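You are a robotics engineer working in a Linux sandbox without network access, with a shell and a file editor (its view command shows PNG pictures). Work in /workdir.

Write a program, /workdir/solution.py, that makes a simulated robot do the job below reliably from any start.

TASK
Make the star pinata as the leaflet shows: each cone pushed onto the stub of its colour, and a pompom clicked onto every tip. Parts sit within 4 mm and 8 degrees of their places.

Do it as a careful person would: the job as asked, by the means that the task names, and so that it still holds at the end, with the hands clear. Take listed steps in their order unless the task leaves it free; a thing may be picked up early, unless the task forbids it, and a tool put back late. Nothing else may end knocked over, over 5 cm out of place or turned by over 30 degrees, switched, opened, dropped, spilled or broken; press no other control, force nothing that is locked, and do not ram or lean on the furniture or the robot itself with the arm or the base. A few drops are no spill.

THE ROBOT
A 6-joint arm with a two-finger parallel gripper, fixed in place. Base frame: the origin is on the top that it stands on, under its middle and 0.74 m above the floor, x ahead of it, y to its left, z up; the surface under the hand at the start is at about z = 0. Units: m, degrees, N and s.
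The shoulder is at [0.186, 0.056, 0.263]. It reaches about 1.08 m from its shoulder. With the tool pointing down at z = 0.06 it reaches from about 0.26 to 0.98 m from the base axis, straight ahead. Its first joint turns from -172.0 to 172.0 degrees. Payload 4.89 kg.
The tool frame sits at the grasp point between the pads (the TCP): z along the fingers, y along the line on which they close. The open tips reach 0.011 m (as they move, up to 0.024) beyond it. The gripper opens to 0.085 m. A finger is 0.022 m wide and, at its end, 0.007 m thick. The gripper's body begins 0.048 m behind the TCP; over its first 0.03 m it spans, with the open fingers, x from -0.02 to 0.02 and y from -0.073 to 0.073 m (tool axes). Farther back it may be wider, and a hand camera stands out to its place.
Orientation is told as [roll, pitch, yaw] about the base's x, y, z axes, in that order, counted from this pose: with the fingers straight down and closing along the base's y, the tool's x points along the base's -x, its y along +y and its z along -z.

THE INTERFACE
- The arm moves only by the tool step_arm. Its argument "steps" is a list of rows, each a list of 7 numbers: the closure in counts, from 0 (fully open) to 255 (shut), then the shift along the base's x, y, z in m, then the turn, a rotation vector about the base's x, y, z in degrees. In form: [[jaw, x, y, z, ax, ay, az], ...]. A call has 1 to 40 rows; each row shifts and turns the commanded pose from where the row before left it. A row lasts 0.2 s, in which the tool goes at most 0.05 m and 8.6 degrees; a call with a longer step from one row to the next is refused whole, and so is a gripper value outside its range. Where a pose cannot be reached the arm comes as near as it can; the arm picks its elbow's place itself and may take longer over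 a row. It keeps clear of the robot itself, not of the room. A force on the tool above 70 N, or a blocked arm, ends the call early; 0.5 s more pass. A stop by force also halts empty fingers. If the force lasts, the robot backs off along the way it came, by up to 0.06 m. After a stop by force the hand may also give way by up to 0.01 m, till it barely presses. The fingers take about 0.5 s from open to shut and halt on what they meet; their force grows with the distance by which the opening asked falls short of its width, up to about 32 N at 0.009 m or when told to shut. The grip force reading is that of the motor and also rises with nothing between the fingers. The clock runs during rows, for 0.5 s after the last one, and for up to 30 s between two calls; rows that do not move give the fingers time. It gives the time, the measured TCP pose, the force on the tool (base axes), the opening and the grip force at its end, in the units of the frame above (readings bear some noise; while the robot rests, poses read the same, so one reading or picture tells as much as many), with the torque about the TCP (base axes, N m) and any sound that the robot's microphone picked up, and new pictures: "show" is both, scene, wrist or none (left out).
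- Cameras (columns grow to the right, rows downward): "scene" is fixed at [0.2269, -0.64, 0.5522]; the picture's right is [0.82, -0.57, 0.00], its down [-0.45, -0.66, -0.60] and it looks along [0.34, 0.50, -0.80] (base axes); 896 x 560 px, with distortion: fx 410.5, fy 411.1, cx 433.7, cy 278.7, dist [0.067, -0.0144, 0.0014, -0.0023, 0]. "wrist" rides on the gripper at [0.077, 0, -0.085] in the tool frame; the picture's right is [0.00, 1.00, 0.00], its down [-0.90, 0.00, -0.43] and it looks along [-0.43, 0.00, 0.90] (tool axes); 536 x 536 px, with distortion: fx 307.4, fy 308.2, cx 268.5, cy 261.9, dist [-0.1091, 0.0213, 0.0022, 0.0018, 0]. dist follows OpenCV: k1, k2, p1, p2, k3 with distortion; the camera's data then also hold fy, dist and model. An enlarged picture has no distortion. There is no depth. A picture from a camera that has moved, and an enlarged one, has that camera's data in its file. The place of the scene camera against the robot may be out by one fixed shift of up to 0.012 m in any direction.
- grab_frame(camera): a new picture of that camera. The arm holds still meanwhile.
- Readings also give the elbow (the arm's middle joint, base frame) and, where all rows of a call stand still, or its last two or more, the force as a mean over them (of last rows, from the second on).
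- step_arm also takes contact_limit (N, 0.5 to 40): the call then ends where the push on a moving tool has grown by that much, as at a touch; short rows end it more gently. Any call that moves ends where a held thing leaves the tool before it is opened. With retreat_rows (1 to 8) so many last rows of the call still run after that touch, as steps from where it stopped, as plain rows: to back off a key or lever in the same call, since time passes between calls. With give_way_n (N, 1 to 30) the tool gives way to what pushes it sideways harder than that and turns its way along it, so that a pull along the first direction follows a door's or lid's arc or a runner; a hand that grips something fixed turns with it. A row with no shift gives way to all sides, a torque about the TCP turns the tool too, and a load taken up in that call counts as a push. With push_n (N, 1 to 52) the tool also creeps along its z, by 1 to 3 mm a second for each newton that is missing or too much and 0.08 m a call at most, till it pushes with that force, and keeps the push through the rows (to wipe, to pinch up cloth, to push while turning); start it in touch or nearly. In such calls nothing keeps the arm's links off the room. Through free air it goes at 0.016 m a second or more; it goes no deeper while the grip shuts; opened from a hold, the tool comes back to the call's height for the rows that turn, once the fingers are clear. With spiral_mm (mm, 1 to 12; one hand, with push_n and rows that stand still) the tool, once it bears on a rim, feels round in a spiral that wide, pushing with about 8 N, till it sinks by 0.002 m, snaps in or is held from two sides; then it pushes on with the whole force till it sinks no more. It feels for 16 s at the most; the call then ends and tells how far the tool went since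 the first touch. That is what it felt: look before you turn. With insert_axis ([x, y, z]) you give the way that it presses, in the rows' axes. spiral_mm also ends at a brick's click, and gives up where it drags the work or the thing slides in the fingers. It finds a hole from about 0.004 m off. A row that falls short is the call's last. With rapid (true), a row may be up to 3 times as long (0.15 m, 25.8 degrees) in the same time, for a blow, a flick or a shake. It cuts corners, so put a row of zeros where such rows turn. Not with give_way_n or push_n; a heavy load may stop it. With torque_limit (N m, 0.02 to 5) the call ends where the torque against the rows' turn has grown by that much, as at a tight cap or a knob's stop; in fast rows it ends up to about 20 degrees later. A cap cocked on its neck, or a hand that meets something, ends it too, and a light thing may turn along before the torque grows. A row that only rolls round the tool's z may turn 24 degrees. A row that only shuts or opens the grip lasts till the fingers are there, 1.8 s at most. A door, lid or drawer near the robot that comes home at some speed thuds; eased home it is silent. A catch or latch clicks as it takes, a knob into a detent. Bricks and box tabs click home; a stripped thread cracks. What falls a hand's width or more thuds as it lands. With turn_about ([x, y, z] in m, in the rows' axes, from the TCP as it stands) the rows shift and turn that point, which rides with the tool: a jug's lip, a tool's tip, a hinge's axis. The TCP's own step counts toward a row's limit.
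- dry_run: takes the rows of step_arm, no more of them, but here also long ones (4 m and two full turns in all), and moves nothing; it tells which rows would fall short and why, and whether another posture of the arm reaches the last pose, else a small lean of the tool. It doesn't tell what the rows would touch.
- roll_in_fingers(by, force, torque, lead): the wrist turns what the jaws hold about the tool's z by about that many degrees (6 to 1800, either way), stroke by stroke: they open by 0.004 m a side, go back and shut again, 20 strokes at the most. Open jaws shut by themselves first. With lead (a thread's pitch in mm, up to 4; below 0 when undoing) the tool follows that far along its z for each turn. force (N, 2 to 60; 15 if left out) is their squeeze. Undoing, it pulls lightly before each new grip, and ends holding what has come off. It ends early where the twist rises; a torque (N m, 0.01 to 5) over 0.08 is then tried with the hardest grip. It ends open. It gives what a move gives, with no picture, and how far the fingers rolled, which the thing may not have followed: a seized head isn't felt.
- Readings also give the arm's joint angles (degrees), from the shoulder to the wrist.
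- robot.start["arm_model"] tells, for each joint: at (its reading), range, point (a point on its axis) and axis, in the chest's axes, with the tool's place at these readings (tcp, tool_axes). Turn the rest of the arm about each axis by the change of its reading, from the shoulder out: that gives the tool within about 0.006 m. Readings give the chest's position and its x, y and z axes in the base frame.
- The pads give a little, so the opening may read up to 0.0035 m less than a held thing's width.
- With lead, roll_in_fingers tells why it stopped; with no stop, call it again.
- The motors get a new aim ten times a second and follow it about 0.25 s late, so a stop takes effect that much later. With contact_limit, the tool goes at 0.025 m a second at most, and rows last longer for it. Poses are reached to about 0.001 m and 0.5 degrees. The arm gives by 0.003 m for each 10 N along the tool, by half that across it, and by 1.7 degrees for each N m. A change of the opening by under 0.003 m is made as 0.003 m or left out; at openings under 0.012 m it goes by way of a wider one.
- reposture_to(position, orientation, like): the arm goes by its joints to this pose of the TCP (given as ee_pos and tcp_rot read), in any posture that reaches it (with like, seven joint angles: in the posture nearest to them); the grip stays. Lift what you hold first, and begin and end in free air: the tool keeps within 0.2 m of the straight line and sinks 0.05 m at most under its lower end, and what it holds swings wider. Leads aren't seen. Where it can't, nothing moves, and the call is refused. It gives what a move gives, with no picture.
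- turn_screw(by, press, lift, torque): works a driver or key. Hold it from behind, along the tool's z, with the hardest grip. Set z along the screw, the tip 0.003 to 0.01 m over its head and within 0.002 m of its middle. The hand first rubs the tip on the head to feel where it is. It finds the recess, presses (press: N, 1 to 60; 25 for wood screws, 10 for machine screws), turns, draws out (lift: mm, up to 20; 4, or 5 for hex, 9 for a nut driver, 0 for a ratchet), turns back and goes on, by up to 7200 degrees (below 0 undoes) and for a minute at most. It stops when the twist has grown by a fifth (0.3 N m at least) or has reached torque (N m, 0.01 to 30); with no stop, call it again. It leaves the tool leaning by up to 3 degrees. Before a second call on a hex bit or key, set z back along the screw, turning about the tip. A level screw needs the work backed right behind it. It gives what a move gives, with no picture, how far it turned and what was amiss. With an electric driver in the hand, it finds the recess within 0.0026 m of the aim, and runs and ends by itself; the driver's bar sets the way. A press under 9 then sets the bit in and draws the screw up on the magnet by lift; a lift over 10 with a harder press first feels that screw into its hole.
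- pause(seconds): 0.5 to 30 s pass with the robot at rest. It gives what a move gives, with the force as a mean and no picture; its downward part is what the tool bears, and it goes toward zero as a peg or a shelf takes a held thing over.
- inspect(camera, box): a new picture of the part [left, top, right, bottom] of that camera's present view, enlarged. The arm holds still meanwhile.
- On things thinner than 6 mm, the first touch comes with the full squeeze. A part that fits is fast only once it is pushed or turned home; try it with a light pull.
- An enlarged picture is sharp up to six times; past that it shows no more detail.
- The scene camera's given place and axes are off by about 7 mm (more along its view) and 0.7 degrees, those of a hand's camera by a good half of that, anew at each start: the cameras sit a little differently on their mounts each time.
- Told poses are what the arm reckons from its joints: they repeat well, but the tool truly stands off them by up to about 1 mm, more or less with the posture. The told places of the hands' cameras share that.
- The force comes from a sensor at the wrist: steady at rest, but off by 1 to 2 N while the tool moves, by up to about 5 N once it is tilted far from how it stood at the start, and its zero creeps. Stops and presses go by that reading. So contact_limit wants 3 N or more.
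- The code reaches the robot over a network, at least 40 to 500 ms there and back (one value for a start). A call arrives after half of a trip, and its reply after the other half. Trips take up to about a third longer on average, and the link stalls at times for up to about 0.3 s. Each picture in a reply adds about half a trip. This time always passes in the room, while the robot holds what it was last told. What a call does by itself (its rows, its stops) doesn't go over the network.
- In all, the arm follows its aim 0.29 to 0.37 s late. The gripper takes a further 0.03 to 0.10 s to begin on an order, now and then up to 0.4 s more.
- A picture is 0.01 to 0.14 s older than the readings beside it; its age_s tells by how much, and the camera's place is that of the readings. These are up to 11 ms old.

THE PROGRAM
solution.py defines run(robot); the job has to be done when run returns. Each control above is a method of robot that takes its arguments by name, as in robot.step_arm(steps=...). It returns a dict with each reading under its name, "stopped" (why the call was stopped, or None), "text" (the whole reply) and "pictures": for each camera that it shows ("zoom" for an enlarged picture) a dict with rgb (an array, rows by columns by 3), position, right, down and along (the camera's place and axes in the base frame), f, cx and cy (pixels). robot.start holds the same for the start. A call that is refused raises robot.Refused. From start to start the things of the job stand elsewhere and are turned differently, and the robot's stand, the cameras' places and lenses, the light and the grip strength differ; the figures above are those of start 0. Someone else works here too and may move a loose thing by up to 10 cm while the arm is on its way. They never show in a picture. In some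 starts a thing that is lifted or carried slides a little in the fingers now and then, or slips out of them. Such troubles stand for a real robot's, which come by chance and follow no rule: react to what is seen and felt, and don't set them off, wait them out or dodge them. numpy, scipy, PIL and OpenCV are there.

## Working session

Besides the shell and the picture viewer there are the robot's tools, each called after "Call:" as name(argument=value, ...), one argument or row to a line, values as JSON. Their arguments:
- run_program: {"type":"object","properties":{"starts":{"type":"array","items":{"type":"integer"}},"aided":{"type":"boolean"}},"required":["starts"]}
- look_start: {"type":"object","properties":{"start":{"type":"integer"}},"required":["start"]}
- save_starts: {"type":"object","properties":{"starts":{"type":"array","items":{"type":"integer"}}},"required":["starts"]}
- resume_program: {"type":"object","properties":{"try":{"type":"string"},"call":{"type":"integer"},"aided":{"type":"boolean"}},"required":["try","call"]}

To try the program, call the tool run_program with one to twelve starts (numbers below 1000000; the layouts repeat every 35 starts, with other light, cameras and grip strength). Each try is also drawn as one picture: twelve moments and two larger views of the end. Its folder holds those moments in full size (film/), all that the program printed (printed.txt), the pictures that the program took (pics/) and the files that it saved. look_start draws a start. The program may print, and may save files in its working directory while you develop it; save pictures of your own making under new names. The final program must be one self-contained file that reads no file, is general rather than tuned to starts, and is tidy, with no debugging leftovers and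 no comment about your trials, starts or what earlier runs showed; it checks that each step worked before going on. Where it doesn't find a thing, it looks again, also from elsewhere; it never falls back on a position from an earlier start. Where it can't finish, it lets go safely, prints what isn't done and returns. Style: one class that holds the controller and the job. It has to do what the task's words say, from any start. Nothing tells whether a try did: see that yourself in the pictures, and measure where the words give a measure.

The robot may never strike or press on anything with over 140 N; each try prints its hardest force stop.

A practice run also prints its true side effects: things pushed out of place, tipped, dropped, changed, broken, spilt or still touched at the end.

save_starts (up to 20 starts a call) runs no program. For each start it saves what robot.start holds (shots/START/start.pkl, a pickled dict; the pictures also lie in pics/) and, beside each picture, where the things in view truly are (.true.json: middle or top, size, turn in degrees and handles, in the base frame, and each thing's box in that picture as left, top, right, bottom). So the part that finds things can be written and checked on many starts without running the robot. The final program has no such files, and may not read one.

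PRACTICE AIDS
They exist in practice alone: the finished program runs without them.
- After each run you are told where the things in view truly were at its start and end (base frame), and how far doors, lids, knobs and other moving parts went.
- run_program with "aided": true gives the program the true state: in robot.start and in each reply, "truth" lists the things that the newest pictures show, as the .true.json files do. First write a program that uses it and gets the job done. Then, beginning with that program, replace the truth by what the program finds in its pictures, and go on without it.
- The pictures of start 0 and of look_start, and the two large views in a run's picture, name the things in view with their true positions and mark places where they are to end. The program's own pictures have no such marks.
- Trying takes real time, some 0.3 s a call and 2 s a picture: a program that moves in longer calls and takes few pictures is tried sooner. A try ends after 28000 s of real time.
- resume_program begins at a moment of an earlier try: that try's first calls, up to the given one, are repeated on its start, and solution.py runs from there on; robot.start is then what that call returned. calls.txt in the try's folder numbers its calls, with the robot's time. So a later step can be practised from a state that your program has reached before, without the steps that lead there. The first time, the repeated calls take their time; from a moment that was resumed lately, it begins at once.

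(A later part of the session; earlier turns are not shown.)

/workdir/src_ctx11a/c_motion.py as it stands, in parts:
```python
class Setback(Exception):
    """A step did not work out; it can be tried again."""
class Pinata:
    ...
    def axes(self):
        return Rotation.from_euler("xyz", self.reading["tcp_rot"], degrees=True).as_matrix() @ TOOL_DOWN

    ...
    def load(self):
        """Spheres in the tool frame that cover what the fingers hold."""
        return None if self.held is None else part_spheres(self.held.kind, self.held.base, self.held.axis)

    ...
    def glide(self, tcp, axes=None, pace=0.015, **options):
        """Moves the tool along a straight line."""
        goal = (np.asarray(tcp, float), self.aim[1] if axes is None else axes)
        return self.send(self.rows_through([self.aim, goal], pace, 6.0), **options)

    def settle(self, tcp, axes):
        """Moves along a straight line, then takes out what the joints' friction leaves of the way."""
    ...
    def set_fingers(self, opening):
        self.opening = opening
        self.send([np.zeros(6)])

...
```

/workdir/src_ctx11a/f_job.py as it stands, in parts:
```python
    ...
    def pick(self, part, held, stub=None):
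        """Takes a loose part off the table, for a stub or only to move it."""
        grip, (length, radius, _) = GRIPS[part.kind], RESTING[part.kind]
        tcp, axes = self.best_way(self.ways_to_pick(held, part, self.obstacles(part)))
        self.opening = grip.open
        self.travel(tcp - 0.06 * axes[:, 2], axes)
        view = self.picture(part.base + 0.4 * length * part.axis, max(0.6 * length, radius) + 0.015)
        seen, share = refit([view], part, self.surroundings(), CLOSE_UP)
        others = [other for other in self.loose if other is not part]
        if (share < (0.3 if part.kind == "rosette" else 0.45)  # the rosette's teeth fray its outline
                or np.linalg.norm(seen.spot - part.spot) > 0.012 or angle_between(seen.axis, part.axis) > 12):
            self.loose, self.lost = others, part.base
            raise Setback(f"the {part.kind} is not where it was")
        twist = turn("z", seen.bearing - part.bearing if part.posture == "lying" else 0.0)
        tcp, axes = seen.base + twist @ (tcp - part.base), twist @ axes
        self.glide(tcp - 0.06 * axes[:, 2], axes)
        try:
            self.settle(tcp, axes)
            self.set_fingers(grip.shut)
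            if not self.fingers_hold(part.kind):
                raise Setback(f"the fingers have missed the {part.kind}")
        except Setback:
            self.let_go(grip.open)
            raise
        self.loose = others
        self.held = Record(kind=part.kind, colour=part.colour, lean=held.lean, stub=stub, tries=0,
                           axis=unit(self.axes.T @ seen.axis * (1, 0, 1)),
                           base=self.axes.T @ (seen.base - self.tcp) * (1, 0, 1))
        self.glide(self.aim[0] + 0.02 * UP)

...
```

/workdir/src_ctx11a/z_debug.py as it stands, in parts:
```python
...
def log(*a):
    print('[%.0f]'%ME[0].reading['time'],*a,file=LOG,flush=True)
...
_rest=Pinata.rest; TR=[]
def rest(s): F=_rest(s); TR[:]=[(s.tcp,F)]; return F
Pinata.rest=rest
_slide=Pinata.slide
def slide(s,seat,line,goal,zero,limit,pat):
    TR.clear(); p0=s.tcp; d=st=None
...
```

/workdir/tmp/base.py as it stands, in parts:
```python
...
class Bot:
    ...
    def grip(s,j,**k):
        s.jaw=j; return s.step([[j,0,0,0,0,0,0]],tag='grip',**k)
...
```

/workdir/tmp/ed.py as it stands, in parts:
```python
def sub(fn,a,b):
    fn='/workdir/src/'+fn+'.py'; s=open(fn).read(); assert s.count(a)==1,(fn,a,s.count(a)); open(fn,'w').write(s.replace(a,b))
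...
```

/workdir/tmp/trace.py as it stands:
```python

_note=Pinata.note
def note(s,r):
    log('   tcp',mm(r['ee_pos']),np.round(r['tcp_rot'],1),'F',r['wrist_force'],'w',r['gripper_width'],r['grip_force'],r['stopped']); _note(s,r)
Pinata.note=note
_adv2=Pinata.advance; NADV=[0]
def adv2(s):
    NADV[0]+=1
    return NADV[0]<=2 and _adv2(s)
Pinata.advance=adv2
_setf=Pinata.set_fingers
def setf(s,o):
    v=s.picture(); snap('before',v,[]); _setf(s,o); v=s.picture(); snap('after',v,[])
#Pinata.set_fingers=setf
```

```bash
cd /workdir; sed -n '/pick (/,/fit (/p' runs/054_start79/log.txt | cut -c1-170 | head -60
```

```text
[580] pick ('rosette', 'yellow', 'upright', [259.2, -250.3], 0, ('pink',))
[580]    tcp [259.0, -250.6, 82.2] [ 0.1  0.5 69.8] F [0.7, -0.3, -0.2] w 0.072 0.1 None
[584]    tcp [259.1, -250.7, 82.4] [ 0.   0.5 69.8] F [1.0, -0.3, -0.3] w 0.072 0.0 None
[585]   refit 73 [-1.1, 1.5] share 0.65 upright 0
[585]    tcp [258.0, -249.1, 82.2] [ 0.   0.5 69.8] F [0.5, -0.1, -0.6] w 0.072 0.1 None
[586]    tcp [258.3, -248.7, 23.6] [-0.3  0.6 69.8] F [0.4, 1.0, 5.5] w 0.0725 1.1 None
[588]    tcp [258.1, -248.7, 21.5] [-0.2  0.5 69.8] F [0.8, 1.0, 3.7] w 0.0727 1.3 None
[589]    tcp [258.2, -248.7, 21.5] [-0.2  0.5 69.8] F [0.7, 0.5, 3.7] w 0.0727 0.7 None
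[590]    tcp [257.5, -249.1, 22.4] [-0.1  0.5 69.8] F [0.2, 2.2, 2.9] w 0.0725 0.0 None
[591]    tcp [257.6, -249.2, 22.5] [-0.1  0.5 69.9] F [0.4, 2.0, 2.8] w 0.0725 0.3 None
[592]    tcp [256.9, -249.2, 21.7] [ 0.   0.5 69.9] F [1.4, 0.4, 0.2] w 0.0475 0.2 stopped in row 1: the force on the tool passed its limit at 70 N (the readings are from
[593] CUT [ -76.4   22.9  154.   177.3   90.2 -146.3] stopped in row 1: the force on the tool passed its limit at 70 N (the readings are from after the stop); the command
[593] SETBACK the fingers have missed the rosette ['advance:1987', 'fetch:1954', 'g:2079', 'pick:1629']
[593]    tcp [256.9, -249.2, 21.6] [ 0.   0.5 69.9] F [1.3, 0.4, -0.2] w 0.0715 0.0 None
[594]    tcp [257.1, -248.8, 61.6] [-0.1  0.5 69.9] F [1.0, 0.9, -0.6] w 0.0715 0.1 None
[596] ---- call 408 fitted 6 clicked 0
[596]    tcp [508.0, -219.7, 518.3] [ -0.1  12.6 120. ] F [1.6, 0.1, -0.5] w 0.0715 0.0 None
[601]    tcp [508.0, -219.9, 518.2] [ -0.1  12.6 119.9] F [1.4, 0.0, -0.4] w 0.0715 0.1 None
[602]    tcp [508.0, -219.9, 518.2] [ -0.1  12.6 119.9] F [1.4, 0.1, -0.4] w 0.0715 0.0 None
[603] look_at_ball -> (75, [536.6, -269.0], 184.4, 9)
[603]    tcp [315.3, -217.4, 263.7] [  0.1  12.6 100.3] F [1.2, 0.2, -0.2] w 0.0715 0.0 None
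[607]    tcp [315.4, -217.4, 263.7] [  0.1  12.6 100.3] F [1.3, 0.3, -0.5] w 0.0715 0.0 None
[608] pick ('rosette', 'yellow', 'upright', [324.1, -274.0], 0, ('pink',))
[608]    tcp [323.8, -274.3, 82.0] [ 0.  -0.2 49.8] F [0.6, 0.1, -0.2] w 0.0715 0.1 None
[612]    tcp [323.9, -274.3, 82.1] [ 0.  -0.2 49.8] F [1.0, 0.2, 0.0] w 0.0715 0.1 None
[613]   refit 77 [-0.6, 0.1] share 0.62 upright 0
[613]    tcp [323.9, -274.3, 82.1] [ 0.  -0.2 49.8] F [1.0, 0.1, -0.1] w 0.0715 0.0 None
[614]    tcp [323.8, -274.4, 21.5] [ 0.  -0.2 49.8] F [0.9, 0.3, -0.7] w 0.0715 0.0 None
[616]    tcp [323.7, -274.3, 22.5] [ 0.  -0.2 49.8] F [0.7, -0.3, -0.5] w 0.0715 0.1 None
[617]    tcp [322.7, -273.4, 22.3] [ 0.  -0.2 49.8] F [0.7, -0.2, -0.7] w 0.0715 0.0 None
[618]    tcp [323.5, -274.0, 22.3] [ 0.  -0.2 49.8] F [0.9, 0.3, -0.5] w 0.0715 0.1 None
[619]    tcp [323.6, -274.1, 22.4] [ 0.  -0.2 49.8] F [1.0, -0.1, -0.6] w 0.0545 41.9 None
[620]    tcp [323.6, -273.8, 41.7] [ 0.  -0.2 49.8] F [1.0, 0.3, -0.1] w 0.0545 41.5 None
[621] pick -> (0.0545, 41.5)
[621] fit ('rosette', 'pink')
```

```bash
cd /workdir && sed -i 's/^#Pinata.set_fingers=setf/Pinata.set_fingers=setf/; s/NADV\[0\]<=2/NADV[0]<=1/' tmp/trace.py && ./build.sh src/z_debug.py tmp/trace.py
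```

```text
2164 solution.py
```

Call:
resume_program(
  try="053_start79",
  call=388,
  aided=true,
)

```text
start 79: the program ran to its end; ended at 601 s after 28 calls; force stops 0; side effects: none; picture: runs/055_start79/film.png
truly, at the start (base frame, m): pinata ball middle [0.534, -0.27, 0.092], turned -176.0 degrees; red cone middle [0.476, -0.476, 0.05], turned -122.0 degrees; yellow cone middle [0.363, -0.213, 0.05], turned -33.0 degrees; blue cone middle [0.744, -0.364, 0.05], turned -5.0 degrees; orange cone middle [0.228, -0.479, 0.05], turned -47.0 degrees; green cone middle [0.668, -0.388, 0.05], turned -25.0 degrees; purple cone middle [0.245, -0.321, 0.05], turned 158.0 degrees; pink cone middle [0.521, -0.395, 0.05], turned -136.0 degrees; gold rosette middle [0.257, -0.249, 0.005], turned -94.0 degrees; white pompom middle [0.351, -0.48, 0.013], turned 63.0 degrees; white pompom middle [0.392, -0.297, 0.013], turned 158.0 degrees; white pompom middle [0.153, -0.402, 0.013], turned 102.0 degrees; white pompom middle [0.6, -0.132, 0.013], turned -35.0 degrees; white pompom middle [0.872, -0.42, 0.013], turned -88.0 degrees; white pompom middle [0.774, -0.144, 0.013], turned -30.0 degrees; white pompom middle [0.649, -0.2, 0.013], turned 56.0 degrees
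truly, at the end (base frame, m): pinata ball middle [0.534, -0.27, 0.092], turned -176.0 degrees; red cone middle [0.43, -0.278, 0.118], turned -58.0 degrees; yellow cone middle [0.489, -0.364, 0.118], turned 157.0 degrees; blue cone middle [0.594, -0.357, 0.117], turned -141.0 degrees; orange cone middle [0.638, -0.262, 0.119], turned 126.0 degrees; green cone middle [0.58, -0.175, 0.117], turned -26.0 degrees; purple cone middle [0.474, -0.183, 0.117], turned -161.0 degrees; pink cone middle [0.521, -0.395, 0.05], turned -136.0 degrees; gold rosette middle [0.326, -0.278, 0.005], turned -95.0 degrees; white pompom middle [0.351, -0.48, 0.013], turned 63.0 degrees; white pompom middle [0.392, -0.297, 0.013], turned 158.0 degrees; white pompom middle [0.153, -0.402, 0.013], turned 102.0 degrees; white pompom middle [0.872, -0.42, 0.013], turned -88.0 degrees; white pompom middle [0.774, -0.144, 0.013], turned -30.0 degrees; white pompom middle [0.649, -0.2, 0.013], turned 56.0 degrees; leaflet middle [0.465, 0.064, 0.133], turned 1.0 degrees
fitted 6 clicked 0 setbacks 1 pics 77 cpu 2
```

```bash
cd /workdir; sed -n '/pick (/,/fit (/p' runs/055_start79/log.txt | cut -c1-150 | head -40; ls runs/055_start79/*.jpg; python - <<'EOF'
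import pickle,glob,cv2,numpy as np
for f in sorted(glob.glob('/workdir/runs/055_start79/v*.pkl')):
    d=pickle.load(open(f,'rb'))
    print(f[-8:],[ (t.get('middle'),t.get('turn')) for t in (d['truth'] or []) if 'rosette' in t['name']])
ims=[cv2.resize(cv2.imread(f),(420,420)) for f in sorted(glob.glob('/workdir/runs/055_start79/v07[345]*.jpg'))]
cv2.imwrite('/workdir/tmp/a.png',np.hstack(ims))
EOF
```

```text
[580] pick ('rosette', 'yellow', 'upright', [259.3, -249.9], 0, ('pink',))
[580]    tcp [259.6, -250.9, 82.9] [ 0.  -0.3 70.2] F [0.3, -0.1, 0.1] w 0.072 0.1 None
[584]    tcp [259.6, -251.0, 83.0] [ 0.  -0.3 70.2] F [0.5, -0.1, -0.4] w 0.072 0.1 None
[585]   refit 73 [-1.1, 0.9] share 0.62 upright 0
[585]    tcp [257.9, -249.5, 83.1] [ 0.  -0.3 70.2] F [1.5, 0.1, 0.5] w 0.072 0.0 None
[586]    tcp [258.0, -249.8, 22.5] [ 0.  -0.3 70.2] F [0.9, -0.1, -0.6] w 0.072 0.1 None
[588]    tcp [258.5, -248.6, 22.3] [ 0.  -0.3 70.2] F [0.8, -0.1, -0.5] w 0.072 0.1 None
[589]    tcp [258.5, -248.7, 22.3] [ 0.  -0.3 70.2] F [0.8, 0.0, -0.4] w 0.072 0.1 None
[590]    tcp [257.9, -249.4, 22.6] [ 0.  -0.3 70.2] F [1.2, 0.5, -0.7] w 0.072 0.0 None
[590]    tcp [258.0, -249.7, 21.4] [ 0.  -0.3 70.2] F [0.9, 0.1, -0.8] w 0.072 0.0 None
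[592]    tcp [258.0, -249.7, 21.5] [ 0.  -0.3 70.2] F [0.6, -0.2, -0.5] w 0.072 0.0 None
[593]    tcp [258.5, -249.0, 22.2] [ 0.  -0.2 70.2] F [0.3, -0.3, 1.1] w 0.0439 0.1 None
[594]    tcp [258.4, -248.9, 22.2] [ 0.  -0.2 70.2] F [1.2, 0.6, 3.0] w 0.0439 0.1 None
[595] SETBACK the fingers have missed the rosette ['advance:1987', 'fetch:1954', 'g:2079', 'pick:1629']
[595]    tcp [258.4, -248.9, 22.2] [ 0.  -0.2 70.2] F [0.9, 0.2, 3.1] w 0.0439 0.1 None
[596]    tcp [258.4, -248.5, 21.1] [ 0.  -0.2 70.2] F [0.5, -0.2, -0.2] w 0.072 0.1 None
[598]    tcp [258.4, -248.5, 21.1] [ 0.  -0.2 70.2] F [0.5, 0.1, 0.0] w 0.072 0.0 None
[599]    tcp [258.3, -248.6, 61.4] [ 0.  -0.2 70.2] F [1.1, 0.7, -0.3] w 0.072 0.1 None
runs/055_start79/v071_ball.jpg
runs/055_start79/v073_part.jpg
runs/055_start79/v074_before.jpg
runs/055_start79/v075_after.jpg
runs/055_start79/v076_before.jpg
runs/055_start79/v077_after.jpg
v070.pkl [(None, None)]
v071.pkl [(None, None)]
v072.pkl [(None, None)]
v073.pkl [(None, None)]
v074.pkl [(None, None)]
v075.pkl [(None, None)]
v076.pkl [(None, None)]
v077.pkl [(None, None)]
```

View /workdir/tmp/a.png

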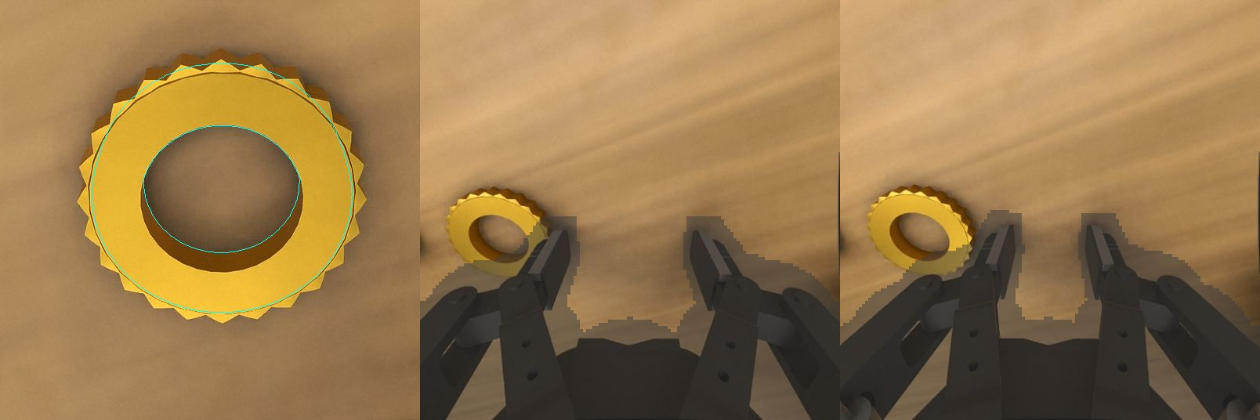

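```bash
cd /workdir && python - <<'EOF'
exec(open('/workdir/tmp/ed.py').read())
help_=open('/workdir/tmp/ed.py').read(); print(help_)
EOF
cat start0/pics/000_scene.json | head -c 1500; echo; ls shots | head -50 | tr '\n' ' '; ls shots/0 shots/0/pics; python - <<'EOF'
import json,glob
f=glob.glob('/workdir/shots/0/pics/*scene*.true.json')[0]
d=json.load(open(f)); print(json.dumps(d)[:1500])
EOF
```

```text
def sub(fn,a,b):
    fn='/workdir/src/'+fn+'.py'; s=open(fn).read(); assert s.count(a)==1,(fn,a,s.count(a)); open(fn,'w').write(s.replace(a,b))
def between(fn,a,b,new):
    fn='/workdir/src/'+fn+'.py'; s=open(fn).read(); assert s.count(a)==1,(fn,a,s.count(a)); i=s.index(a); j=s.index(b,i+len(a)) if b else len(s); open(fn,'w').write(s[:i]+new+s[j:])

{"position": [0.2269, -0.64, 0.5522], "right": [0.8218, -0.5697, 0.0], "down": [-0.454, -0.655, -0.6041], "along": [0.3441, 0.4964, -0.7969], "f": 410.5, "cx": 433.7, "cy": 278.7, "fy": 411.1, "dist": [0.067, -0.0144, 0.0014, -0.0023, 0], "model": "radial", "age_s": 0.029}
0 1 10 11 12 13 14 15 16 17 18 19 2 20 21 22 23 24 25 26 27 28 29 3 30 31 32 33 34 4 5 6 7 8 9 shots/0:
pics
start.pkl

shots/0/pics:
000_scene.json
000_scene.png
000_scene.true.json
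000_wrist.json
000_wrist.png
000_wrist.true.json
{"time_s": 0.0, "things": [{"name": "pinata ball", "centre": [0.53, -0.23, 0.092], "size": [0.154, 0.143, 0.183], "yaw": -163.0, "tilt": 0, "foot_top_z": [0.0, 0.183], "box": [390, 139, 487, 257]}, {"name": "red cone", "centre": [0.776, -0.393, 0.05], "size": [0.041, 0.041, 0.099], "yaw": 167.0, "tilt": 0, "foot_top_z": [0.0, 0.099], "box": [590, 186, 626, 240]}, {"name": "yellow cone", "centre": [0.365, -0.447, 0.05], "size": [0.041, 0.041, 0.099], "yaw": 172.0, "tilt": 0, "foot_top_z": [0.0, 0.099], "box": [416, 341, 449, 393]}, {"name": "blue cone", "centre": [0.57, -0.399, 0.05], "size": [0.041, 0.041, 0.099], "yaw": 97.0, "tilt": 0, "foot_top_z": [0.0, 0.099], "box": [505, 244, 535, 298]}, {"name": "orange cone", "centre": [0.456, -0.373, 0.05], "size": [0.041, 0.041, 0.099], "yaw": -93.0, "tilt": 0, "foot_top_z": [0.0, 0.099], "box": [438, 268, 468, 322]}, {"name": "green cone", "centre": [0.825, -0.214, 0.05], "size": [0.041, 0.041, 0.099], "yaw": -24.0, "tilt": 0, "foot_top_z": [0.0, 0.099], "box": [540, 124, 565, 176]}, {"name": "purple cone", "centre": [0.245, -0.533, 0.05], "size": [0.041, 0.041, 0.099], "yaw": 176.0, "tilt": 0, "foot_top_z": [0.0, 0.099], "box": [369, 468, 409, 516]}, {"name": "pink cone", "centre": [0.729, -0.214, 0.05], "size": [0.041, 0.041, 0.099], "yaw": 102.0, "tilt": 0, "foot_top_z": [0.0, 0.099], "box": [504, 143, 528, 194]}, {"name": "gold rosette", "centre": [0.569, -0.532, 0.005], "size": [0.055, 0.055, 0.009], "yaw": 81.0, "tilt": 0, "
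```

```bash
cd /workdir && python - <<'EOF'
exec(open('/workdir/tmp/ed.py').read())
sub('f_job','''        self.glide(tcp - 0.06 * axes[:, 2], axes)
        try:
            self.settle(tcp, axes)
            self.set_fingers(grip.shut)
''','''        self.glide(tcp - 0.06 * axes[:, 2], axes)
        zero = self.rest()
        try:
            self.settle(tcp, axes)
            if np.linalg.norm(self.rest() - zero) > 2.5 + 0.5 * self.setbacks:
                raise Setback("a finger has come down on something")
            self.set_fingers(grip.shut)
''')
s=open('/workdir/src/z_debug.py').read()
s=s.replace("def rest(s): F=_rest(s); TR[:]=[(s.tcp,F)]; return F","""def rest(s):
    F=_rest(s); f=__import__('sys')._getframe(1)
    if f.f_code.co_name=='pick' and 'zero' in f.f_locals: log('  landing %.1f'%np.linalg.norm(F-f.f_locals['zero']),f.f_locals['part'].kind,f.f_locals['held'].lean)
    TR[:]=[(s.tcp,F)]; return F""")
open('/workdir/src/z_debug.py','w').write(s)
EOF
./build.sh src/z_debug.py
```

```text
2156 solution.py
```

Call:
run_program(
  starts=[71,72,73,74,76,78,82,84,85,88,114,112],
)

```text
start 71: the program ran to its end; ended at 1398 s after 1033 calls; force stops 0; side effects: none; picture: runs/056_start71/film.png
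truly, at the start (base frame, m): pinata ball middle [0.523, -0.483, 0.092], turned -45.0 degrees; red cone middle [0.352, -0.493, 0.05], turned -86.0 degrees; yellow cone middle [0.474, -0.956, 0.05], turned -42.0 degrees; blue cone middle [0.398, -0.244, 0.05], turned -155.0 degrees; orange cone middle [0.337, -0.79, 0.05], turned -107.0 degrees; green cone middle [0.371, -0.37, 0.05], turned 115.0 degrees; purple cone middle [0.282, -0.699, 0.05], turned 20.0 degrees; pink cone middle [0.546, -0.253, 0.05], turned 125.0 degrees; gold rosette middle [0.486, -0.732, 0.005], turned 118.0 degrees; white pompom middle [0.477, -0.826, 0.013], turned 72.0 degrees; white pompom middle [0.563, -0.705, 0.013], turned 123.0 degrees; white pompom middle [0.406, -0.782, 0.013], turned -70.0 degrees; white pompom middle [0.446, -0.114, 0.013], turned -86.0 degrees; white pompom middle [0.306, -0.416, 0.013], turned 51.0 degrees; white pompom middle [0.245, -0.328, 0.013], turned -117.0 degrees; white pompom middle [0.373, -0.147, 0.013], turned -51.0 degrees
truly, at the end (base frame, m): pinata ball middle [0.514, -0.465, 0.092], turned -14.0 degrees; red cone middle [0.617, -0.491, 0.117], turned -116.0 degrees; yellow cone middle [0.588, -0.39, 0.117], turned 93.0 degrees; blue cone middle [0.485, -0.364, 0.117], turned -153.0 degrees; orange cone middle [0.412, -0.439, 0.117], turned -109.0 degrees; green cone middle [0.442, -0.541, 0.117], turned -50.0 degrees; purple cone middle [0.542, -0.567, 0.117], turned 20.0 degrees; pink cone middle [0.514, -0.465, 0.213], turned 116.0 degrees; gold rosette middle [0.514, -0.465, 0.159], turned 40.0 degrees; white pompom middle [0.514, -0.465, 0.264], turned 84.0 degrees; white pompom middle [0.666, -0.504, 0.124], turned 77.0 degrees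; white pompom middle [0.625, -0.354, 0.124], turned -45.0 degrees; white pompom middle [0.406, -0.579, 0.124], turned -27.0 degrees; white pompom middle [0.555, -0.617, 0.124], turned -130.0 degrees; white pompom middle [0.471, -0.315, 0.123], turned -150.0 degrees; white pompom middle [0.363, -0.425, 0.124], turned 68.0 degrees
fitted 15 clicked 7 setbacks 1 pics 172 cpu 47

start 72: the program ran to its end; ended at 1412 s after 994 calls; force stops 0; side effects: none; picture: runs/056_start72/film.png
truly, at the start (base frame, m): pinata ball middle [0.583, 0.071, 0.092], turned 58.0 degrees; red cone middle [0.718, 0.171, 0.05], turned -123.0 degrees; yellow cone middle [0.382, -0.009, 0.05], turned 56.0 degrees; blue cone middle [0.739, 0.294, 0.05], turned 66.0 degrees; orange cone middle [0.581, -0.11, 0.05], turned -130.0 degrees; green cone middle [0.536, 0.198, 0.05], turned 45.0 degrees; purple cone middle [0.306, -0.335, 0.05], turned -61.0 degrees; pink cone middle [0.8, 0.381, 0.05], turned 5.0 degrees; gold rosette middle [0.467, -0.057, 0.005], turned -72.0 degrees; white pompom middle [0.57, -0.192, 0.013], turned 73.0 degrees; white pompom middle [0.314, -0.157, 0.013], turned -61.0 degrees; white pompom middle [0.519, -0.145, 0.013], turned -177.0 degrees; white pompom middle [0.736, 0.006, 0.013], turned 165.0 degrees; white pompom middle [0.854, 0.253, 0.013], turned -151.0 degrees; white pompom middle [0.979, 0.192, 0.013], turned 85.0 degrees; white pompom middle [0.659, 0.334, 0.013], turned 114.0 degrees
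truly, at the end (base frame, m): pinata ball middle [0.595, 0.067, 0.092], turned 59.0 degrees; red cone middle [0.648, 0.158, 0.117], turned 154.0 degrees; yellow cone middle [0.545, 0.16, 0.117], turned -135.0 degrees; blue cone middle [0.49, 0.068, 0.117], turned 98.0 degrees; orange cone middle [0.543, -0.024, 0.117], turned -35.0 degrees; green cone middle [0.646, -0.025, 0.117], turned 54.0 degrees; purple cone middle [0.701, 0.066, 0.117], turned -91.0 degrees; pink cone middle [0.595, 0.067, 0.213], turned -28.0 degrees; gold rosette middle [0.596, 0.067, 0.159], turned -52.0 degrees; white pompom middle [0.674, 0.203, 0.124], turned -31.0 degrees; white pompom middle [0.752, 0.066, 0.123], turned -99.0 degrees; white pompom middle [0.518, -0.069, 0.124], turned -30.0 degrees; white pompom middle [0.439, 0.069, 0.124], turned 100.0 degrees; white pompom middle [0.595, 0.067, 0.264], turned -172.0 degrees; white pompom middle [0.521, 0.205, 0.124], turned -168.0 degrees; white pompom middle [0.67, -0.07, 0.125], turned 175.0 degrees
fitted 15 clicked 7 setbacks 0 pics 164 cpu 45

start 73: the program ran to its end; ended at 1036 s after 729 calls; force stops 0; side effects: none; picture: runs/056_start73/film.png
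truly, at the start (base frame, m): pinata ball middle [0.675, -0.062, 0.092], turned 27.0 degrees; red cone middle [0.53, 0.085, 0.05], turned 155.0 degrees; yellow cone middle [1.015, -0.421, 0.05], turned 90.0 degrees; blue cone middle [0.593, -0.179, 0.05], turned -63.0 degrees; orange cone middle [0.505, -0.213, 0.05], turned -53.0 degrees; green cone middle [0.497, -0.112, 0.05], turned -122.0 degrees; purple cone middle [0.87, -0.445, 0.05], turned -118.0 degrees; pink cone middle [0.404, 0.11, 0.05], turned 152.0 degrees; gold rosette middle [0.911, -0.219, 0.005], turned 0.0 degrees; white pompom middle [0.628, -0.236, 0.013], turned 142.0 degrees; white pompom middle [0.794, -0.217, 0.013], turned 128.0 degrees; white pompom middle [0.831, -0.092, 0.013], turned 174.0 degrees; white pompom middle [0.513, 0.271, 0.013], turned -79.0 degrees; white pompom middle [0.35, -0.135, 0.013], turned -44.0 degrees; white pompom middle [0.449, 0.254, 0.013], turned -34.0 degrees; white pompom middle [0.342, 0.146, 0.013], turned 50.0 degrees
truly, at the end (base frame, m): pinata ball middle [0.675, -0.062, 0.092], turned 28.0 degrees; red cone middle [0.767, -0.013, 0.118], turned -66.0 degrees; yellow cone middle [0.678, 0.043, 0.118], turned 178.0 degrees; blue cone middle [0.587, -0.007, 0.119], turned 6.0 degrees; orange cone middle [0.582, -0.112, 0.117], turned -77.0 degrees; green cone middle [0.671, -0.167, 0.117], turned -178.0 degrees; purple cone middle [0.764, -0.117, 0.117], turned -73.0 degrees; pink cone middle [0.404, 0.11, 0.05], turned 152.0 degrees; gold rosette middle [0.911, -0.219, 0.005], turned 0.0 degrees; white pompom middle [0.628, -0.236, 0.013], turned 142.0 degrees; white pompom middle [0.794, -0.217, 0.013], turned 128.0 degrees; white pompom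 middle [0.831, -0.092, 0.013], turned 174.0 degrees; white pompom middle [0.513, 0.271, 0.013], turned -79.0 degrees; white pompom middle [0.35, -0.135, 0.013], turned -44.0 degrees; white pompom middle [0.449, 0.254, 0.013], turned -34.0 degrees; white pompom middle [0.342, 0.146, 0.013], turned 50.0 degrees
Not finished, as the rosette is not where it was. Not done: rosette on pink, cone on pink, pompom on pink, pompom on green, pompom on purple, pompom on red, pompom on yellow, pompom on blue, pompom on orange.
fitted 6 clicked 0 setbacks 12 pics 187 cpu 60

start 74: the program ran to its end; ended at 1429 s after 1086 calls; force stops 0; side effects: none; picture: runs/056_start74/film.png
truly, at the start (base frame, m): pinata ball middle [0.338, -0.456, 0.092], turned 3.0 degrees; red cone middle [0.473, -0.533, 0.05], turned 146.0 degrees; yellow cone middle [0.341, -0.717, 0.05], turned -121.0 degrees; blue cone middle [0.401, -0.307, 0.05], turned 18.0 degrees; orange cone middle [0.431, -0.765, 0.05], turned -61.0 degrees; green cone middle [0.486, -0.259, 0.05], turned -109.0 degrees; purple cone middle [0.325, -0.921, 0.05], turned -100.0 degrees; pink cone middle [0.515, -0.344, 0.05], turned 5.0 degrees; gold rosette middle [0.178, -0.731, 0.005], turned -89.0 degrees; white pompom middle [0.295, -0.596, 0.013], turned -174.0 degrees; white pompom middle [0.517, -0.606, 0.013], turned -109.0 degrees; white pompom middle [0.414, -0.594, 0.013], turned -65.0 degrees; white pompom middle [0.513, -0.201, 0.013], turned -56.0 degrees; white pompom middle [0.571, -0.295, 0.013], turned 72.0 degrees; white pompom middle [0.217, -0.34, 0.013], turned 128.0 degrees; white pompom middle [0.183, -0.518, 0.013], turned 84.0 degrees
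truly, at the end (base frame, m): pinata ball middle [0.364, -0.501, 0.092], turned 15.0 degrees; red cone middle [0.465, -0.474, 0.117], turned -62.0 degrees; yellow cone middle [0.39, -0.399, 0.117], turned -34.0 degrees; blue cone middle [0.289, -0.427, 0.117], turned -127.0 degrees; orange cone middle [0.262, -0.53, 0.117], turned 106.0 degrees; green cone middle [0.336, -0.603, 0.117], turned -57.0 degrees; purple cone middle [0.438, -0.576, 0.117], turned -119.0 degrees; pink cone middle [0.363, -0.501, 0.213], turned -15.0 degrees; gold rosette middle [0.363, -0.501, 0.159], turned -67.0 degrees; white pompom middle [0.253, -0.391, 0.124], turned -127.0 degrees; white pompom middle [0.402, -0.349, 0.124], turned -74.0 degrees; white pompom middle [0.515, -0.46, 0.123], turned -91.0 degrees; white pompom middle [0.363, -0.501, 0.264], turned -84.0 degrees; white pompom middle [0.321, -0.652, 0.124], turned 166.0 degrees; white pompom middle [0.473, -0.613, 0.124], turned -134.0 degrees; white pompom middle [0.213, -0.545, 0.124], turned 136.0 degrees
fitted 15 clicked 7 setbacks 1 pics 190 cpu 57

start 76: the program ran to its end; ended at 1646 s after 1080 calls; force stops 0; side effects: none; picture: runs/056_start76/film.png
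truly, at the start (base frame, m): pinata ball middle [0.452, -0.23, 0.092], turned 69.0 degrees; red cone middle [0.866, -0.503, 0.05], turned 76.0 degrees; yellow cone middle [0.512, -0.372, 0.05], turned -45.0 degrees; blue cone middle [0.648, -0.278, 0.05], turned 85.0 degrees; orange cone middle [0.23, -0.287, 0.05], turned -118.0 degrees; green cone middle [0.821, -0.36, 0.05], turned 127.0 degrees; purple cone middle [0.334, -0.414, 0.05], turned 98.0 degrees; pink cone middle [1.021, -0.33, 0.05], turned 81.0 degrees; gold rosette middle [0.232, -0.387, 0.005], turned 139.0 degrees; white pompom middle [0.105, -0.501, 0.013], turned 33.0 degrees; white pompom middle [0.313, -0.152, 0.013], turned 8.0 degrees; white pompom middle [0.577, -0.465, 0.013], turned -154.0 degrees; white pompom middle [0.682, -0.456, 0.013], turned 108.0 degrees; white pompom middle [0.846, -0.439, 0.013], turned -49.0 degrees; white pompom middle [0.934, -0.257, 0.013], turned -99.0 degrees; white pompom middle [0.633, -0.389, 0.013], turned -174.0 degrees
truly, at the end (base frame, m): pinata ball middle [0.44, -0.296, 0.092], turned 51.0 degrees; red cone middle [0.506, -0.213, 0.117], turned 135.0 degrees; yellow cone middle [0.402, -0.197, 0.117], turned -96.0 degrees; blue cone middle [0.336, -0.279, 0.117], turned 92.0 degrees; orange cone middle [0.374, -0.378, 0.117], turned 39.0 degrees; green cone middle [0.478, -0.394, 0.117], turned -163.0 degrees; purple cone middle [0.544, -0.313, 0.117], turned 76.0 degrees; pink cone middle [0.439, -0.296, 0.213], turned 64.0 degrees; gold rosette middle [0.439, -0.296, 0.159], turned 162.0 degrees; white pompom middle [0.439, -0.296, 0.264], turned 76.0 degrees; white pompom middle [0.498, -0.441, 0.124], turned -125.0 degrees; white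 pompom middle [0.594, -0.323, 0.124], turned 95.0 degrees; white pompom middle [0.537, -0.173, 0.125], turned 142.0 degrees; white pompom middle [0.383, -0.149, 0.123], turned -161.0 degrees; white pompom middle [0.285, -0.271, 0.123], turned -100.0 degrees; white pompom middle [0.342, -0.418, 0.123], turned -40.0 degrees
fitted 15 clicked 7 setbacks 0 pics 181 cpu 64

start 78: the program ran to its end; ended at 1725 s after 1000 calls; force stops 0; side effects: none; picture: runs/056_start78/film.png
truly, at the start (base frame, m): pinata ball middle [0.548, -0.27, 0.092], turned -4.0 degrees; red cone middle [1.046, -0.188, 0.05], turned 152.0 degrees; yellow cone middle [0.287, -0.247, 0.05], turned -69.0 degrees; blue cone middle [0.769, -0.051, 0.05], turned -81.0 degrees; orange cone middle [0.382, -0.201, 0.05], turned -106.0 degrees; green cone middle [0.94, -0.386, 0.05], turned -58.0 degrees; purple cone middle [0.513, -0.133, 0.05], turned -127.0 degrees; pink cone middle [0.784, -0.316, 0.05], turned -5.0 degrees; gold rosette middle [0.42, -0.405, 0.005], turned 19.0 degrees; white pompom middle [0.252, -0.428, 0.013], turned -91.0 degrees; white pompom middle [0.274, -0.338, 0.013], turned -97.0 degrees; white pompom middle [0.291, -0.177, 0.013], turned -100.0 degrees; white pompom middle [0.678, -0.168, 0.013], turned 168.0 degrees; white pompom middle [0.829, -0.224, 0.013], turned -82.0 degrees; white pompom middle [0.685, -0.359, 0.013], turned -112.0 degrees; white pompom middle [0.954, 0.001, 0.013], turned 95.0 degrees
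truly, at the end (base frame, m): pinata ball middle [0.548, -0.27, 0.092], turned -2.0 degrees; red cone middle [0.653, -0.273, 0.117], turned 99.0 degrees; yellow cone middle [0.604, -0.18, 0.117], turned -36.0 degrees; blue cone middle [0.499, -0.177, 0.117], turned -122.0 degrees; orange cone middle [0.443, -0.265, 0.117], turned 17.0 degrees; green cone middle [0.493, -0.359, 0.117], turned 148.0 degrees; purple cone middle [0.597, -0.363, 0.117], turned 16.0 degrees; pink cone middle [0.548, -0.269, 0.213], turned -11.0 degrees; gold rosette middle [0.547, -0.269, 0.159], turned 43.0 degrees; white pompom middle [0.466, -0.404, 0.124], turned 121.0 degrees; white pompom middle [0.474, -0.132, 0.125], turned -145.0 degrees; white pompom middle [0.705, -0.273, 0.123], turned -53.0 degrees; white pompom middle [0.62, -0.409, 0.123], turned -145.0 degrees; white pompom middle [0.631, -0.137, 0.123], turned 135.0 degrees; white pompom middle [0.548, -0.269, 0.264], turned -106.0 degrees; white pompom middle [0.391, -0.262, 0.123], turned 104.0 degrees
fitted 15 clicked 7 setbacks 1 pics 174 cpu 47

start 82: the program ran to its end; ended at 1435 s after 1012 calls; force stops 0; side effects: none; picture: runs/056_start82/film.png
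truly, at the start (base frame, m): pinata ball middle [0.559, -0.486, 0.092], turned 105.0 degrees; red cone middle [0.881, -0.514, 0.05], turned 137.0 degrees; yellow cone middle [0.429, -0.289, 0.05], turned -112.0 degrees; blue cone middle [0.969, -0.396, 0.05], turned 149.0 degrees; orange cone middle [0.366, -0.479, 0.05], turned 178.0 degrees; green cone middle [0.695, -0.34, 0.05], turned 35.0 degrees; purple cone middle [0.136, -0.296, 0.05], turned 29.0 degrees; pink cone middle [0.776, -0.423, 0.05], turned -77.0 degrees; gold rosette middle [0.341, -0.177, 0.005], turned 92.0 degrees; white pompom middle [0.262, -0.451, 0.013], turned -60.0 degrees; white pompom middle [0.358, -0.299, 0.013], turned 26.0 degrees; white pompom middle [0.087, -0.407, 0.013], turned 170.0 degrees; white pompom middle [0.412, -0.354, 0.013], turned 70.0 degrees; white pompom middle [0.602, -0.217, 0.013], turned -2.0 degrees; white pompom middle [0.702, -0.258, 0.013], turned 38.0 degrees; white pompom middle [0.655, -0.206, 0.013], turned 78.0 degrees
truly, at the end (base frame, m): pinata ball middle [0.507, -0.459, 0.092], turned 105.0 degrees; red cone middle [0.502, -0.341, 0.014], turned 32.0 degrees; yellow cone middle [0.406, -0.43, 0.118], turned -135.0 degrees; blue cone middle [0.433, -0.534, 0.117], turned 123.0 degrees; orange cone middle [0.536, -0.56, 0.118], turned 16.0 degrees; green cone middle [0.609, -0.486, 0.117], turned 91.0 degrees; purple cone middle [0.581, -0.384, 0.117], turned -42.0 degrees; pink cone middle [0.507, -0.459, 0.213], turned -97.0 degrees; gold rosette middle [0.507, -0.459, 0.159], turned 103.0 degrees; white pompom middle [0.507, -0.459, 0.264], turned -29.0 degrees; white pompom middle [0.554, -0.241, 0.013], turned 35.0 degrees;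 white pompom middle [0.087, -0.407, 0.013], turned 170.0 degrees; white pompom middle [0.262, -0.371, 0.013], turned -110.0 degrees; white pompom middle [0.617, -0.347, 0.124], turned 95.0 degrees; white pompom middle [0.4, -0.186, 0.013], turned 119.0 degrees; white pompom middle [0.655, -0.206, 0.013], turned 78.0 degrees
Not finished, as the ball is not where it was. Not done: pompom on green, pompom on red, pompom on yellow, pompom on blue, pompom on orange.
fitted 10 clicked 2 setbacks 13 pics 202 cpu 58

start 84: the program ran to its end; ended at 1561 s after 1000 calls; force stops 0; side effects: none; picture: runs/056_start84/film.png
truly, at the start (base frame, m): pinata ball middle [0.361, -0.578, 0.092], turned 157.0 degrees; red cone middle [0.226, -0.396, 0.05], turned 105.0 degrees; yellow cone middle [0.39, -0.93, 0.05], turned -5.0 degrees; blue cone middle [0.41, -0.318, 0.05], turned -133.0 degrees; orange cone middle [0.35, -0.732, 0.05], turned -108.0 degrees; green cone middle [0.494, -0.27, 0.05], turned -20.0 degrees; purple cone middle [0.443, -0.808, 0.05], turned -128.0 degrees; pink cone middle [0.198, -0.482, 0.05], turned -75.0 degrees; gold rosette middle [0.539, -0.74, 0.005], turned -43.0 degrees; white pompom middle [0.28, -0.723, 0.013], turned -61.0 degrees; white pompom middle [0.229, -0.88, 0.013], turned 30.0 degrees; white pompom middle [0.362, -0.844, 0.013], turned -156.0 degrees; white pompom middle [0.287, -0.266, 0.013], turned 12.0 degrees; white pompom middle [0.446, -0.446, 0.013], turned 15.0 degrees; white pompom middle [0.236, -0.192, 0.013], turned 32.0 degrees; white pompom middle [0.341, -0.383, 0.013], turned -129.0 degrees
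truly, at the end (base frame, m): pinata ball middle [0.383, -0.561, 0.092], turned 148.0 degrees; red cone middle [0.294, -0.504, 0.117], turned 58.0 degrees; yellow cone middle [0.289, -0.609, 0.117], turned -74.0 degrees; blue cone middle [0.379, -0.667, 0.117], turned -2.0 degrees; orange cone middle [0.473, -0.617, 0.117], turned -126.0 degrees; green cone middle [0.476, -0.51, 0.117], turned 129.0 degrees; purple cone middle [0.387, -0.454, 0.117], turned -13.0 degrees; pink cone middle [0.221, -0.396, 0.05], turned -95.0 degrees; gold rosette middle [0.539, -0.74, 0.005], turned -43.0 degrees; white pompom middle [0.28, -0.723, 0.013], turned -61.0 degrees; white pompom middle [0.229, -0.88, 0.013], turned 30.0 degrees; white pompom middle [0.362, -0.844, 0.013], turned -156.0 degrees; white pompom middle [0.287, -0.266, 0.013], turned 12.0 degrees; white pompom middle [0.446, -0.446, 0.013], turned 15.0 degrees; white pompom middle [0.236, -0.192, 0.013], turned 32.0 degrees; white pompom middle [0.341, -0.383, 0.013], turned -129.0 degrees
Not finished, as the rosette is not where it was. Not done: rosette on pink, cone on pink, pompom on pink, pompom on green, pompom on purple, pompom on red, pompom on yellow, pompom on blue, pompom on orange.
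fitted 6 clicked 0 setbacks 12 pics 254 cpu 152

start 85: the program ran to its end; ended at 1897 s after 1195 calls; force stops 0; side effects: none; picture: runs/056_start85/film.png
truly, at the start (base frame, m): pinata ball middle [0.373, -0.41, 0.092], turned 114.0 degrees; red cone middle [0.182, -0.247, 0.05], turned 165.0 degrees; yellow cone middle [0.227, -0.732, 0.05], turned 15.0 degrees; blue cone middle [0.492, 0.041, 0.05], turned -58.0 degrees; orange cone middle [0.538, -0.802, 0.05], turned 39.0 degrees; green cone middle [0.222, -0.507, 0.05], turned 131.0 degrees; purple cone middle [0.348, -0.708, 0.05], turned -135.0 degrees; pink cone middle [0.548, -0.44, 0.05], turned -176.0 degrees; gold rosette middle [0.488, -0.887, 0.005], turned 125.0 degrees; white pompom middle [0.467, -0.805, 0.013], turned -168.0 degrees; white pompom middle [0.346, -0.545, 0.013], turned -25.0 degrees; white pompom middle [0.494, -0.59, 0.013], turned -90.0 degrees; white pompom middle [0.416, -0.153, 0.013], turned 46.0 degrees; white pompom middle [0.168, -0.11, 0.013], turned -165.0 degrees; white pompom middle [0.407, -0.084, 0.013], turned 135.0 degrees; white pompom middle [0.476, -0.166, 0.013], turned 173.0 degrees
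truly, at the end (base frame, m): pinata ball middle [0.431, -0.412, 0.092], turned 113.0 degrees; red cone middle [0.388, -0.316, 0.117], turned 79.0 degrees; yellow cone middle [0.326, -0.4, 0.117], turned 39.0 degrees; blue cone middle [0.368, -0.497, 0.117], turned -49.0 degrees; orange cone middle [0.472, -0.509, 0.117], turned 39.0 degrees; green cone middle [0.536, -0.424, 0.117], turned 71.0 degrees; purple cone middle [0.493, -0.327, 0.117], turned 137.0 degrees; pink cone middle [0.43, -0.413, 0.213], turned 166.0 degrees; gold rosette middle [0.43, -0.413, 0.159], turned -83.0 degrees; white pompom middle [0.491, -0.557, 0.124], turned 169.0 degrees; white pompom middle [0.275, -0.393, 0.123], turned 60.0 degrees; white pompom middle [0.522, -0.286, 0.125], turned -47.0 degrees; white pompom middle [0.43, -0.413, 0.264], turned 32.0 degrees; white pompom middle [0.337, -0.538, 0.123], turned -64.0 degrees; white pompom middle [0.367, -0.269, 0.124], turned -168.0 degrees; white pompom middle [0.587, -0.43, 0.123], turned -90.0 degrees
fitted 15 clicked 7 setbacks 4 pics 213 cpu 75

start 88: the program ran to its end; ended at 1831 s after 1013 calls; force stops 0; side effects: none; picture: runs/056_start88/film.png
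truly, at the start (base frame, m): pinata ball middle [0.665, -0.063, 0.092], turned 132.0 degrees; red cone middle [0.431, 0.319, 0.05], turned -42.0 degrees; yellow cone middle [0.964, -0.322, 0.05], turned -142.0 degrees; blue cone middle [0.506, 0.065, 0.05], turned 150.0 degrees; orange cone middle [0.99, -0.498, 0.05], turned 95.0 degrees; green cone middle [0.74, 0.036, 0.05], turned 42.0 degrees; purple cone middle [0.748, -0.448, 0.05], turned -34.0 degrees; pink cone middle [0.457, -0.024, 0.05], turned 107.0 degrees; gold rosette middle [0.57, -0.311, 0.005], turned -54.0 degrees; white pompom middle [0.738, -0.38, 0.013], turned -145.0 degrees; white pompom middle [0.766, -0.297, 0.013], turned 60.0 degrees; white pompom middle [0.868, -0.163, 0.013], turned 2.0 degrees; white pompom middle [0.433, -0.146, 0.013], turned 152.0 degrees; white pompom middle [0.353, 0.177, 0.013], turned -176.0 degrees; white pompom middle [0.495, 0.145, 0.013], turned 105.0 degrees; white pompom middle [0.38, -0.117, 0.013], turned -169.0 degrees
truly, at the end (base frame, m): pinata ball middle [0.67, -0.061, 0.092], turned 134.0 degrees; red cone middle [0.596, 0.014, 0.117], turned -48.0 degrees; yellow cone middle [0.568, -0.088, 0.117], turned -38.0 degrees; blue cone middle [0.641, -0.163, 0.117], turned 160.0 degrees; orange cone middle [0.744, -0.136, 0.117], turned 49.0 degrees; green cone middle [0.772, -0.035, 0.117], turned -166.0 degrees; purple cone middle [0.698, 0.04, 0.117], turned 161.0 degrees; pink cone middle [0.67, -0.062, 0.213], turned 118.0 degrees; gold rosette middle [0.67, -0.062, 0.159], turned -22.0 degrees; white pompom middle [0.822, -0.022, 0.123], turned -52.0 degrees; white pompom middle [0.67, -0.062, 0.264], turned 72.0 degrees; white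 pompom middle [0.627, -0.212, 0.123], turned 167.0 degrees; white pompom middle [0.781, -0.172, 0.123], turned 40.0 degrees; white pompom middle [0.711, 0.09, 0.123], turned -6.0 degrees; white pompom middle [0.559, 0.05, 0.123], turned 45.0 degrees; white pompom middle [0.518, -0.1, 0.124], turned 109.0 degrees
fitted 15 clicked 7 setbacks 1 pics 169 cpu 45

start 114: the program ran to its end; ended at 1419 s after 981 calls; force stops 0; side effects: none; picture: runs/056_start114/film.png
truly, at the start (base frame, m): pinata ball middle [0.534, -0.27, 0.092], turned -176.0 degrees; red cone middle [0.476, -0.476, 0.05], turned -122.0 degrees; yellow cone middle [0.363, -0.213, 0.05], turned -33.0 degrees; blue cone middle [0.744, -0.364, 0.05], turned -5.0 degrees; orange cone middle [0.228, -0.479, 0.05], turned -47.0 degrees; green cone middle [0.668, -0.388, 0.05], turned -25.0 degrees; purple cone middle [0.245, -0.321, 0.05], turned 158.0 degrees; pink cone middle [0.521, -0.395, 0.05], turned -136.0 degrees; gold rosette middle [0.257, -0.249, 0.005], turned -94.0 degrees; white pompom middle [0.351, -0.48, 0.013], turned 63.0 degrees; white pompom middle [0.392, -0.297, 0.013], turned 158.0 degrees; white pompom middle [0.153, -0.402, 0.013], turned 102.0 degrees; white pompom middle [0.6, -0.132, 0.013], turned -35.0 degrees; white pompom middle [0.872, -0.42, 0.013], turned -88.0 degrees; white pompom middle [0.774, -0.144, 0.013], turned -30.0 degrees; white pompom middle [0.649, -0.2, 0.013], turned 56.0 degrees
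truly, at the end (base frame, m): pinata ball middle [0.538, -0.269, 0.092], turned -177.0 degrees; red cone middle [0.433, -0.274, 0.117], turned -71.0 degrees; yellow cone middle [0.491, -0.363, 0.117], turned 154.0 degrees; blue cone middle [0.597, -0.356, 0.117], turned -142.0 degrees; orange cone middle [0.643, -0.263, 0.118], turned 120.0 degrees; green cone middle [0.586, -0.175, 0.117], turned -27.0 degrees; purple cone middle [0.48, -0.181, 0.117], turned -159.0 degrees; pink cone middle [0.538, -0.269, 0.213], turned -128.0 degrees; gold rosette middle [0.538, -0.269, 0.159], turned -66.0 degrees; white pompom middle [0.538, -0.269, 0.264], turned 91.0 degrees; white pompom middle [0.625, -0.399, 0.124], turned 33.0 degrees; white pompom middle [0.609, -0.129, 0.123], turned -21.0 degrees; white pompom middle [0.694, -0.26, 0.125], turned 97.0 degrees; white pompom middle [0.382, -0.275, 0.123], turned 80.0 degrees; white pompom middle [0.468, -0.408, 0.124], turned -27.0 degrees; white pompom middle [0.452, -0.138, 0.123], turned 12.0 degrees
fitted 15 clicked 7 setbacks 0 pics 164 cpu 45

start 112: the program ran to its end; ended at 2034 s after 1367 calls; force stops 0; side effects: none; picture: runs/056_start112/film.png
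truly, at the start (base frame, m): pinata ball middle [0.644, -0.414, 0.092], turned -173.0 degrees; red cone middle [0.874, -0.407, 0.05], turned 58.0 degrees; yellow cone middle [0.5, -0.3, 0.05], turned -96.0 degrees; blue cone middle [1.011, -0.299, 0.05], turned 137.0 degrees; orange cone middle [0.444, -0.386, 0.05], turned 40.0 degrees; green cone middle [0.971, -0.383, 0.05], turned 23.0 degrees; purple cone middle [0.362, -0.261, 0.05], turned -22.0 degrees; pink cone middle [0.792, -0.392, 0.05], turned 78.0 degrees; gold rosette middle [0.254, -0.525, 0.005], turned -141.0 degrees; white pompom middle [0.264, -0.254, 0.013], turned -126.0 degrees; white pompom middle [0.335, -0.454, 0.013], turned 105.0 degrees; white pompom middle [0.107, -0.308, 0.013], turned 2.0 degrees; white pompom middle [0.761, -0.286, 0.013], turned -64.0 degrees; white pompom middle [0.808, -0.494, 0.013], turned 60.0 degrees; white pompom middle [0.99, -0.479, 0.013], turned -31.0 degrees; white pompom middle [0.839, -0.223, 0.013], turned 51.0 degrees
truly, at the end (base frame, m): pinata ball middle [0.533, -0.401, 0.092], turned 169.0 degrees; red cone middle [0.43, -0.38, 0.117], turned 166.0 degrees; yellow cone middle [0.463, -0.48, 0.117], turned -28.0 degrees; blue cone middle [0.566, -0.501, 0.117], turned 18.0 degrees; orange cone middle [0.637, -0.422, 0.117], turned -9.0 degrees; green cone middle [0.602, -0.321, 0.117], turned 139.0 degrees; purple cone middle [0.5, -0.301, 0.117], turned -71.0 degrees; pink cone middle [0.533, -0.401, 0.213], turned 68.0 degrees; gold rosette middle [0.533, -0.401, 0.159], turned -110.0 degrees; white pompom middle [0.429, -0.518, 0.123], turned 6.0 degrees; white pompom middle [0.483, -0.252, 0.123], turned 174.0 degrees; white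 pompom middle [0.581, -0.55, 0.124], turned -167.0 degrees; white pompom middle [0.379, -0.37, 0.123], turned 77.0 degrees; white pompom middle [0.635, -0.282, 0.123], turned 130.0 degrees; white pompom middle [0.533, -0.401, 0.264], turned 39.0 degrees; white pompom middle [0.687, -0.432, 0.123], turned -113.0 degrees
fitted 15 clicked 7 setbacks 4 pics 247 cpu 138
```

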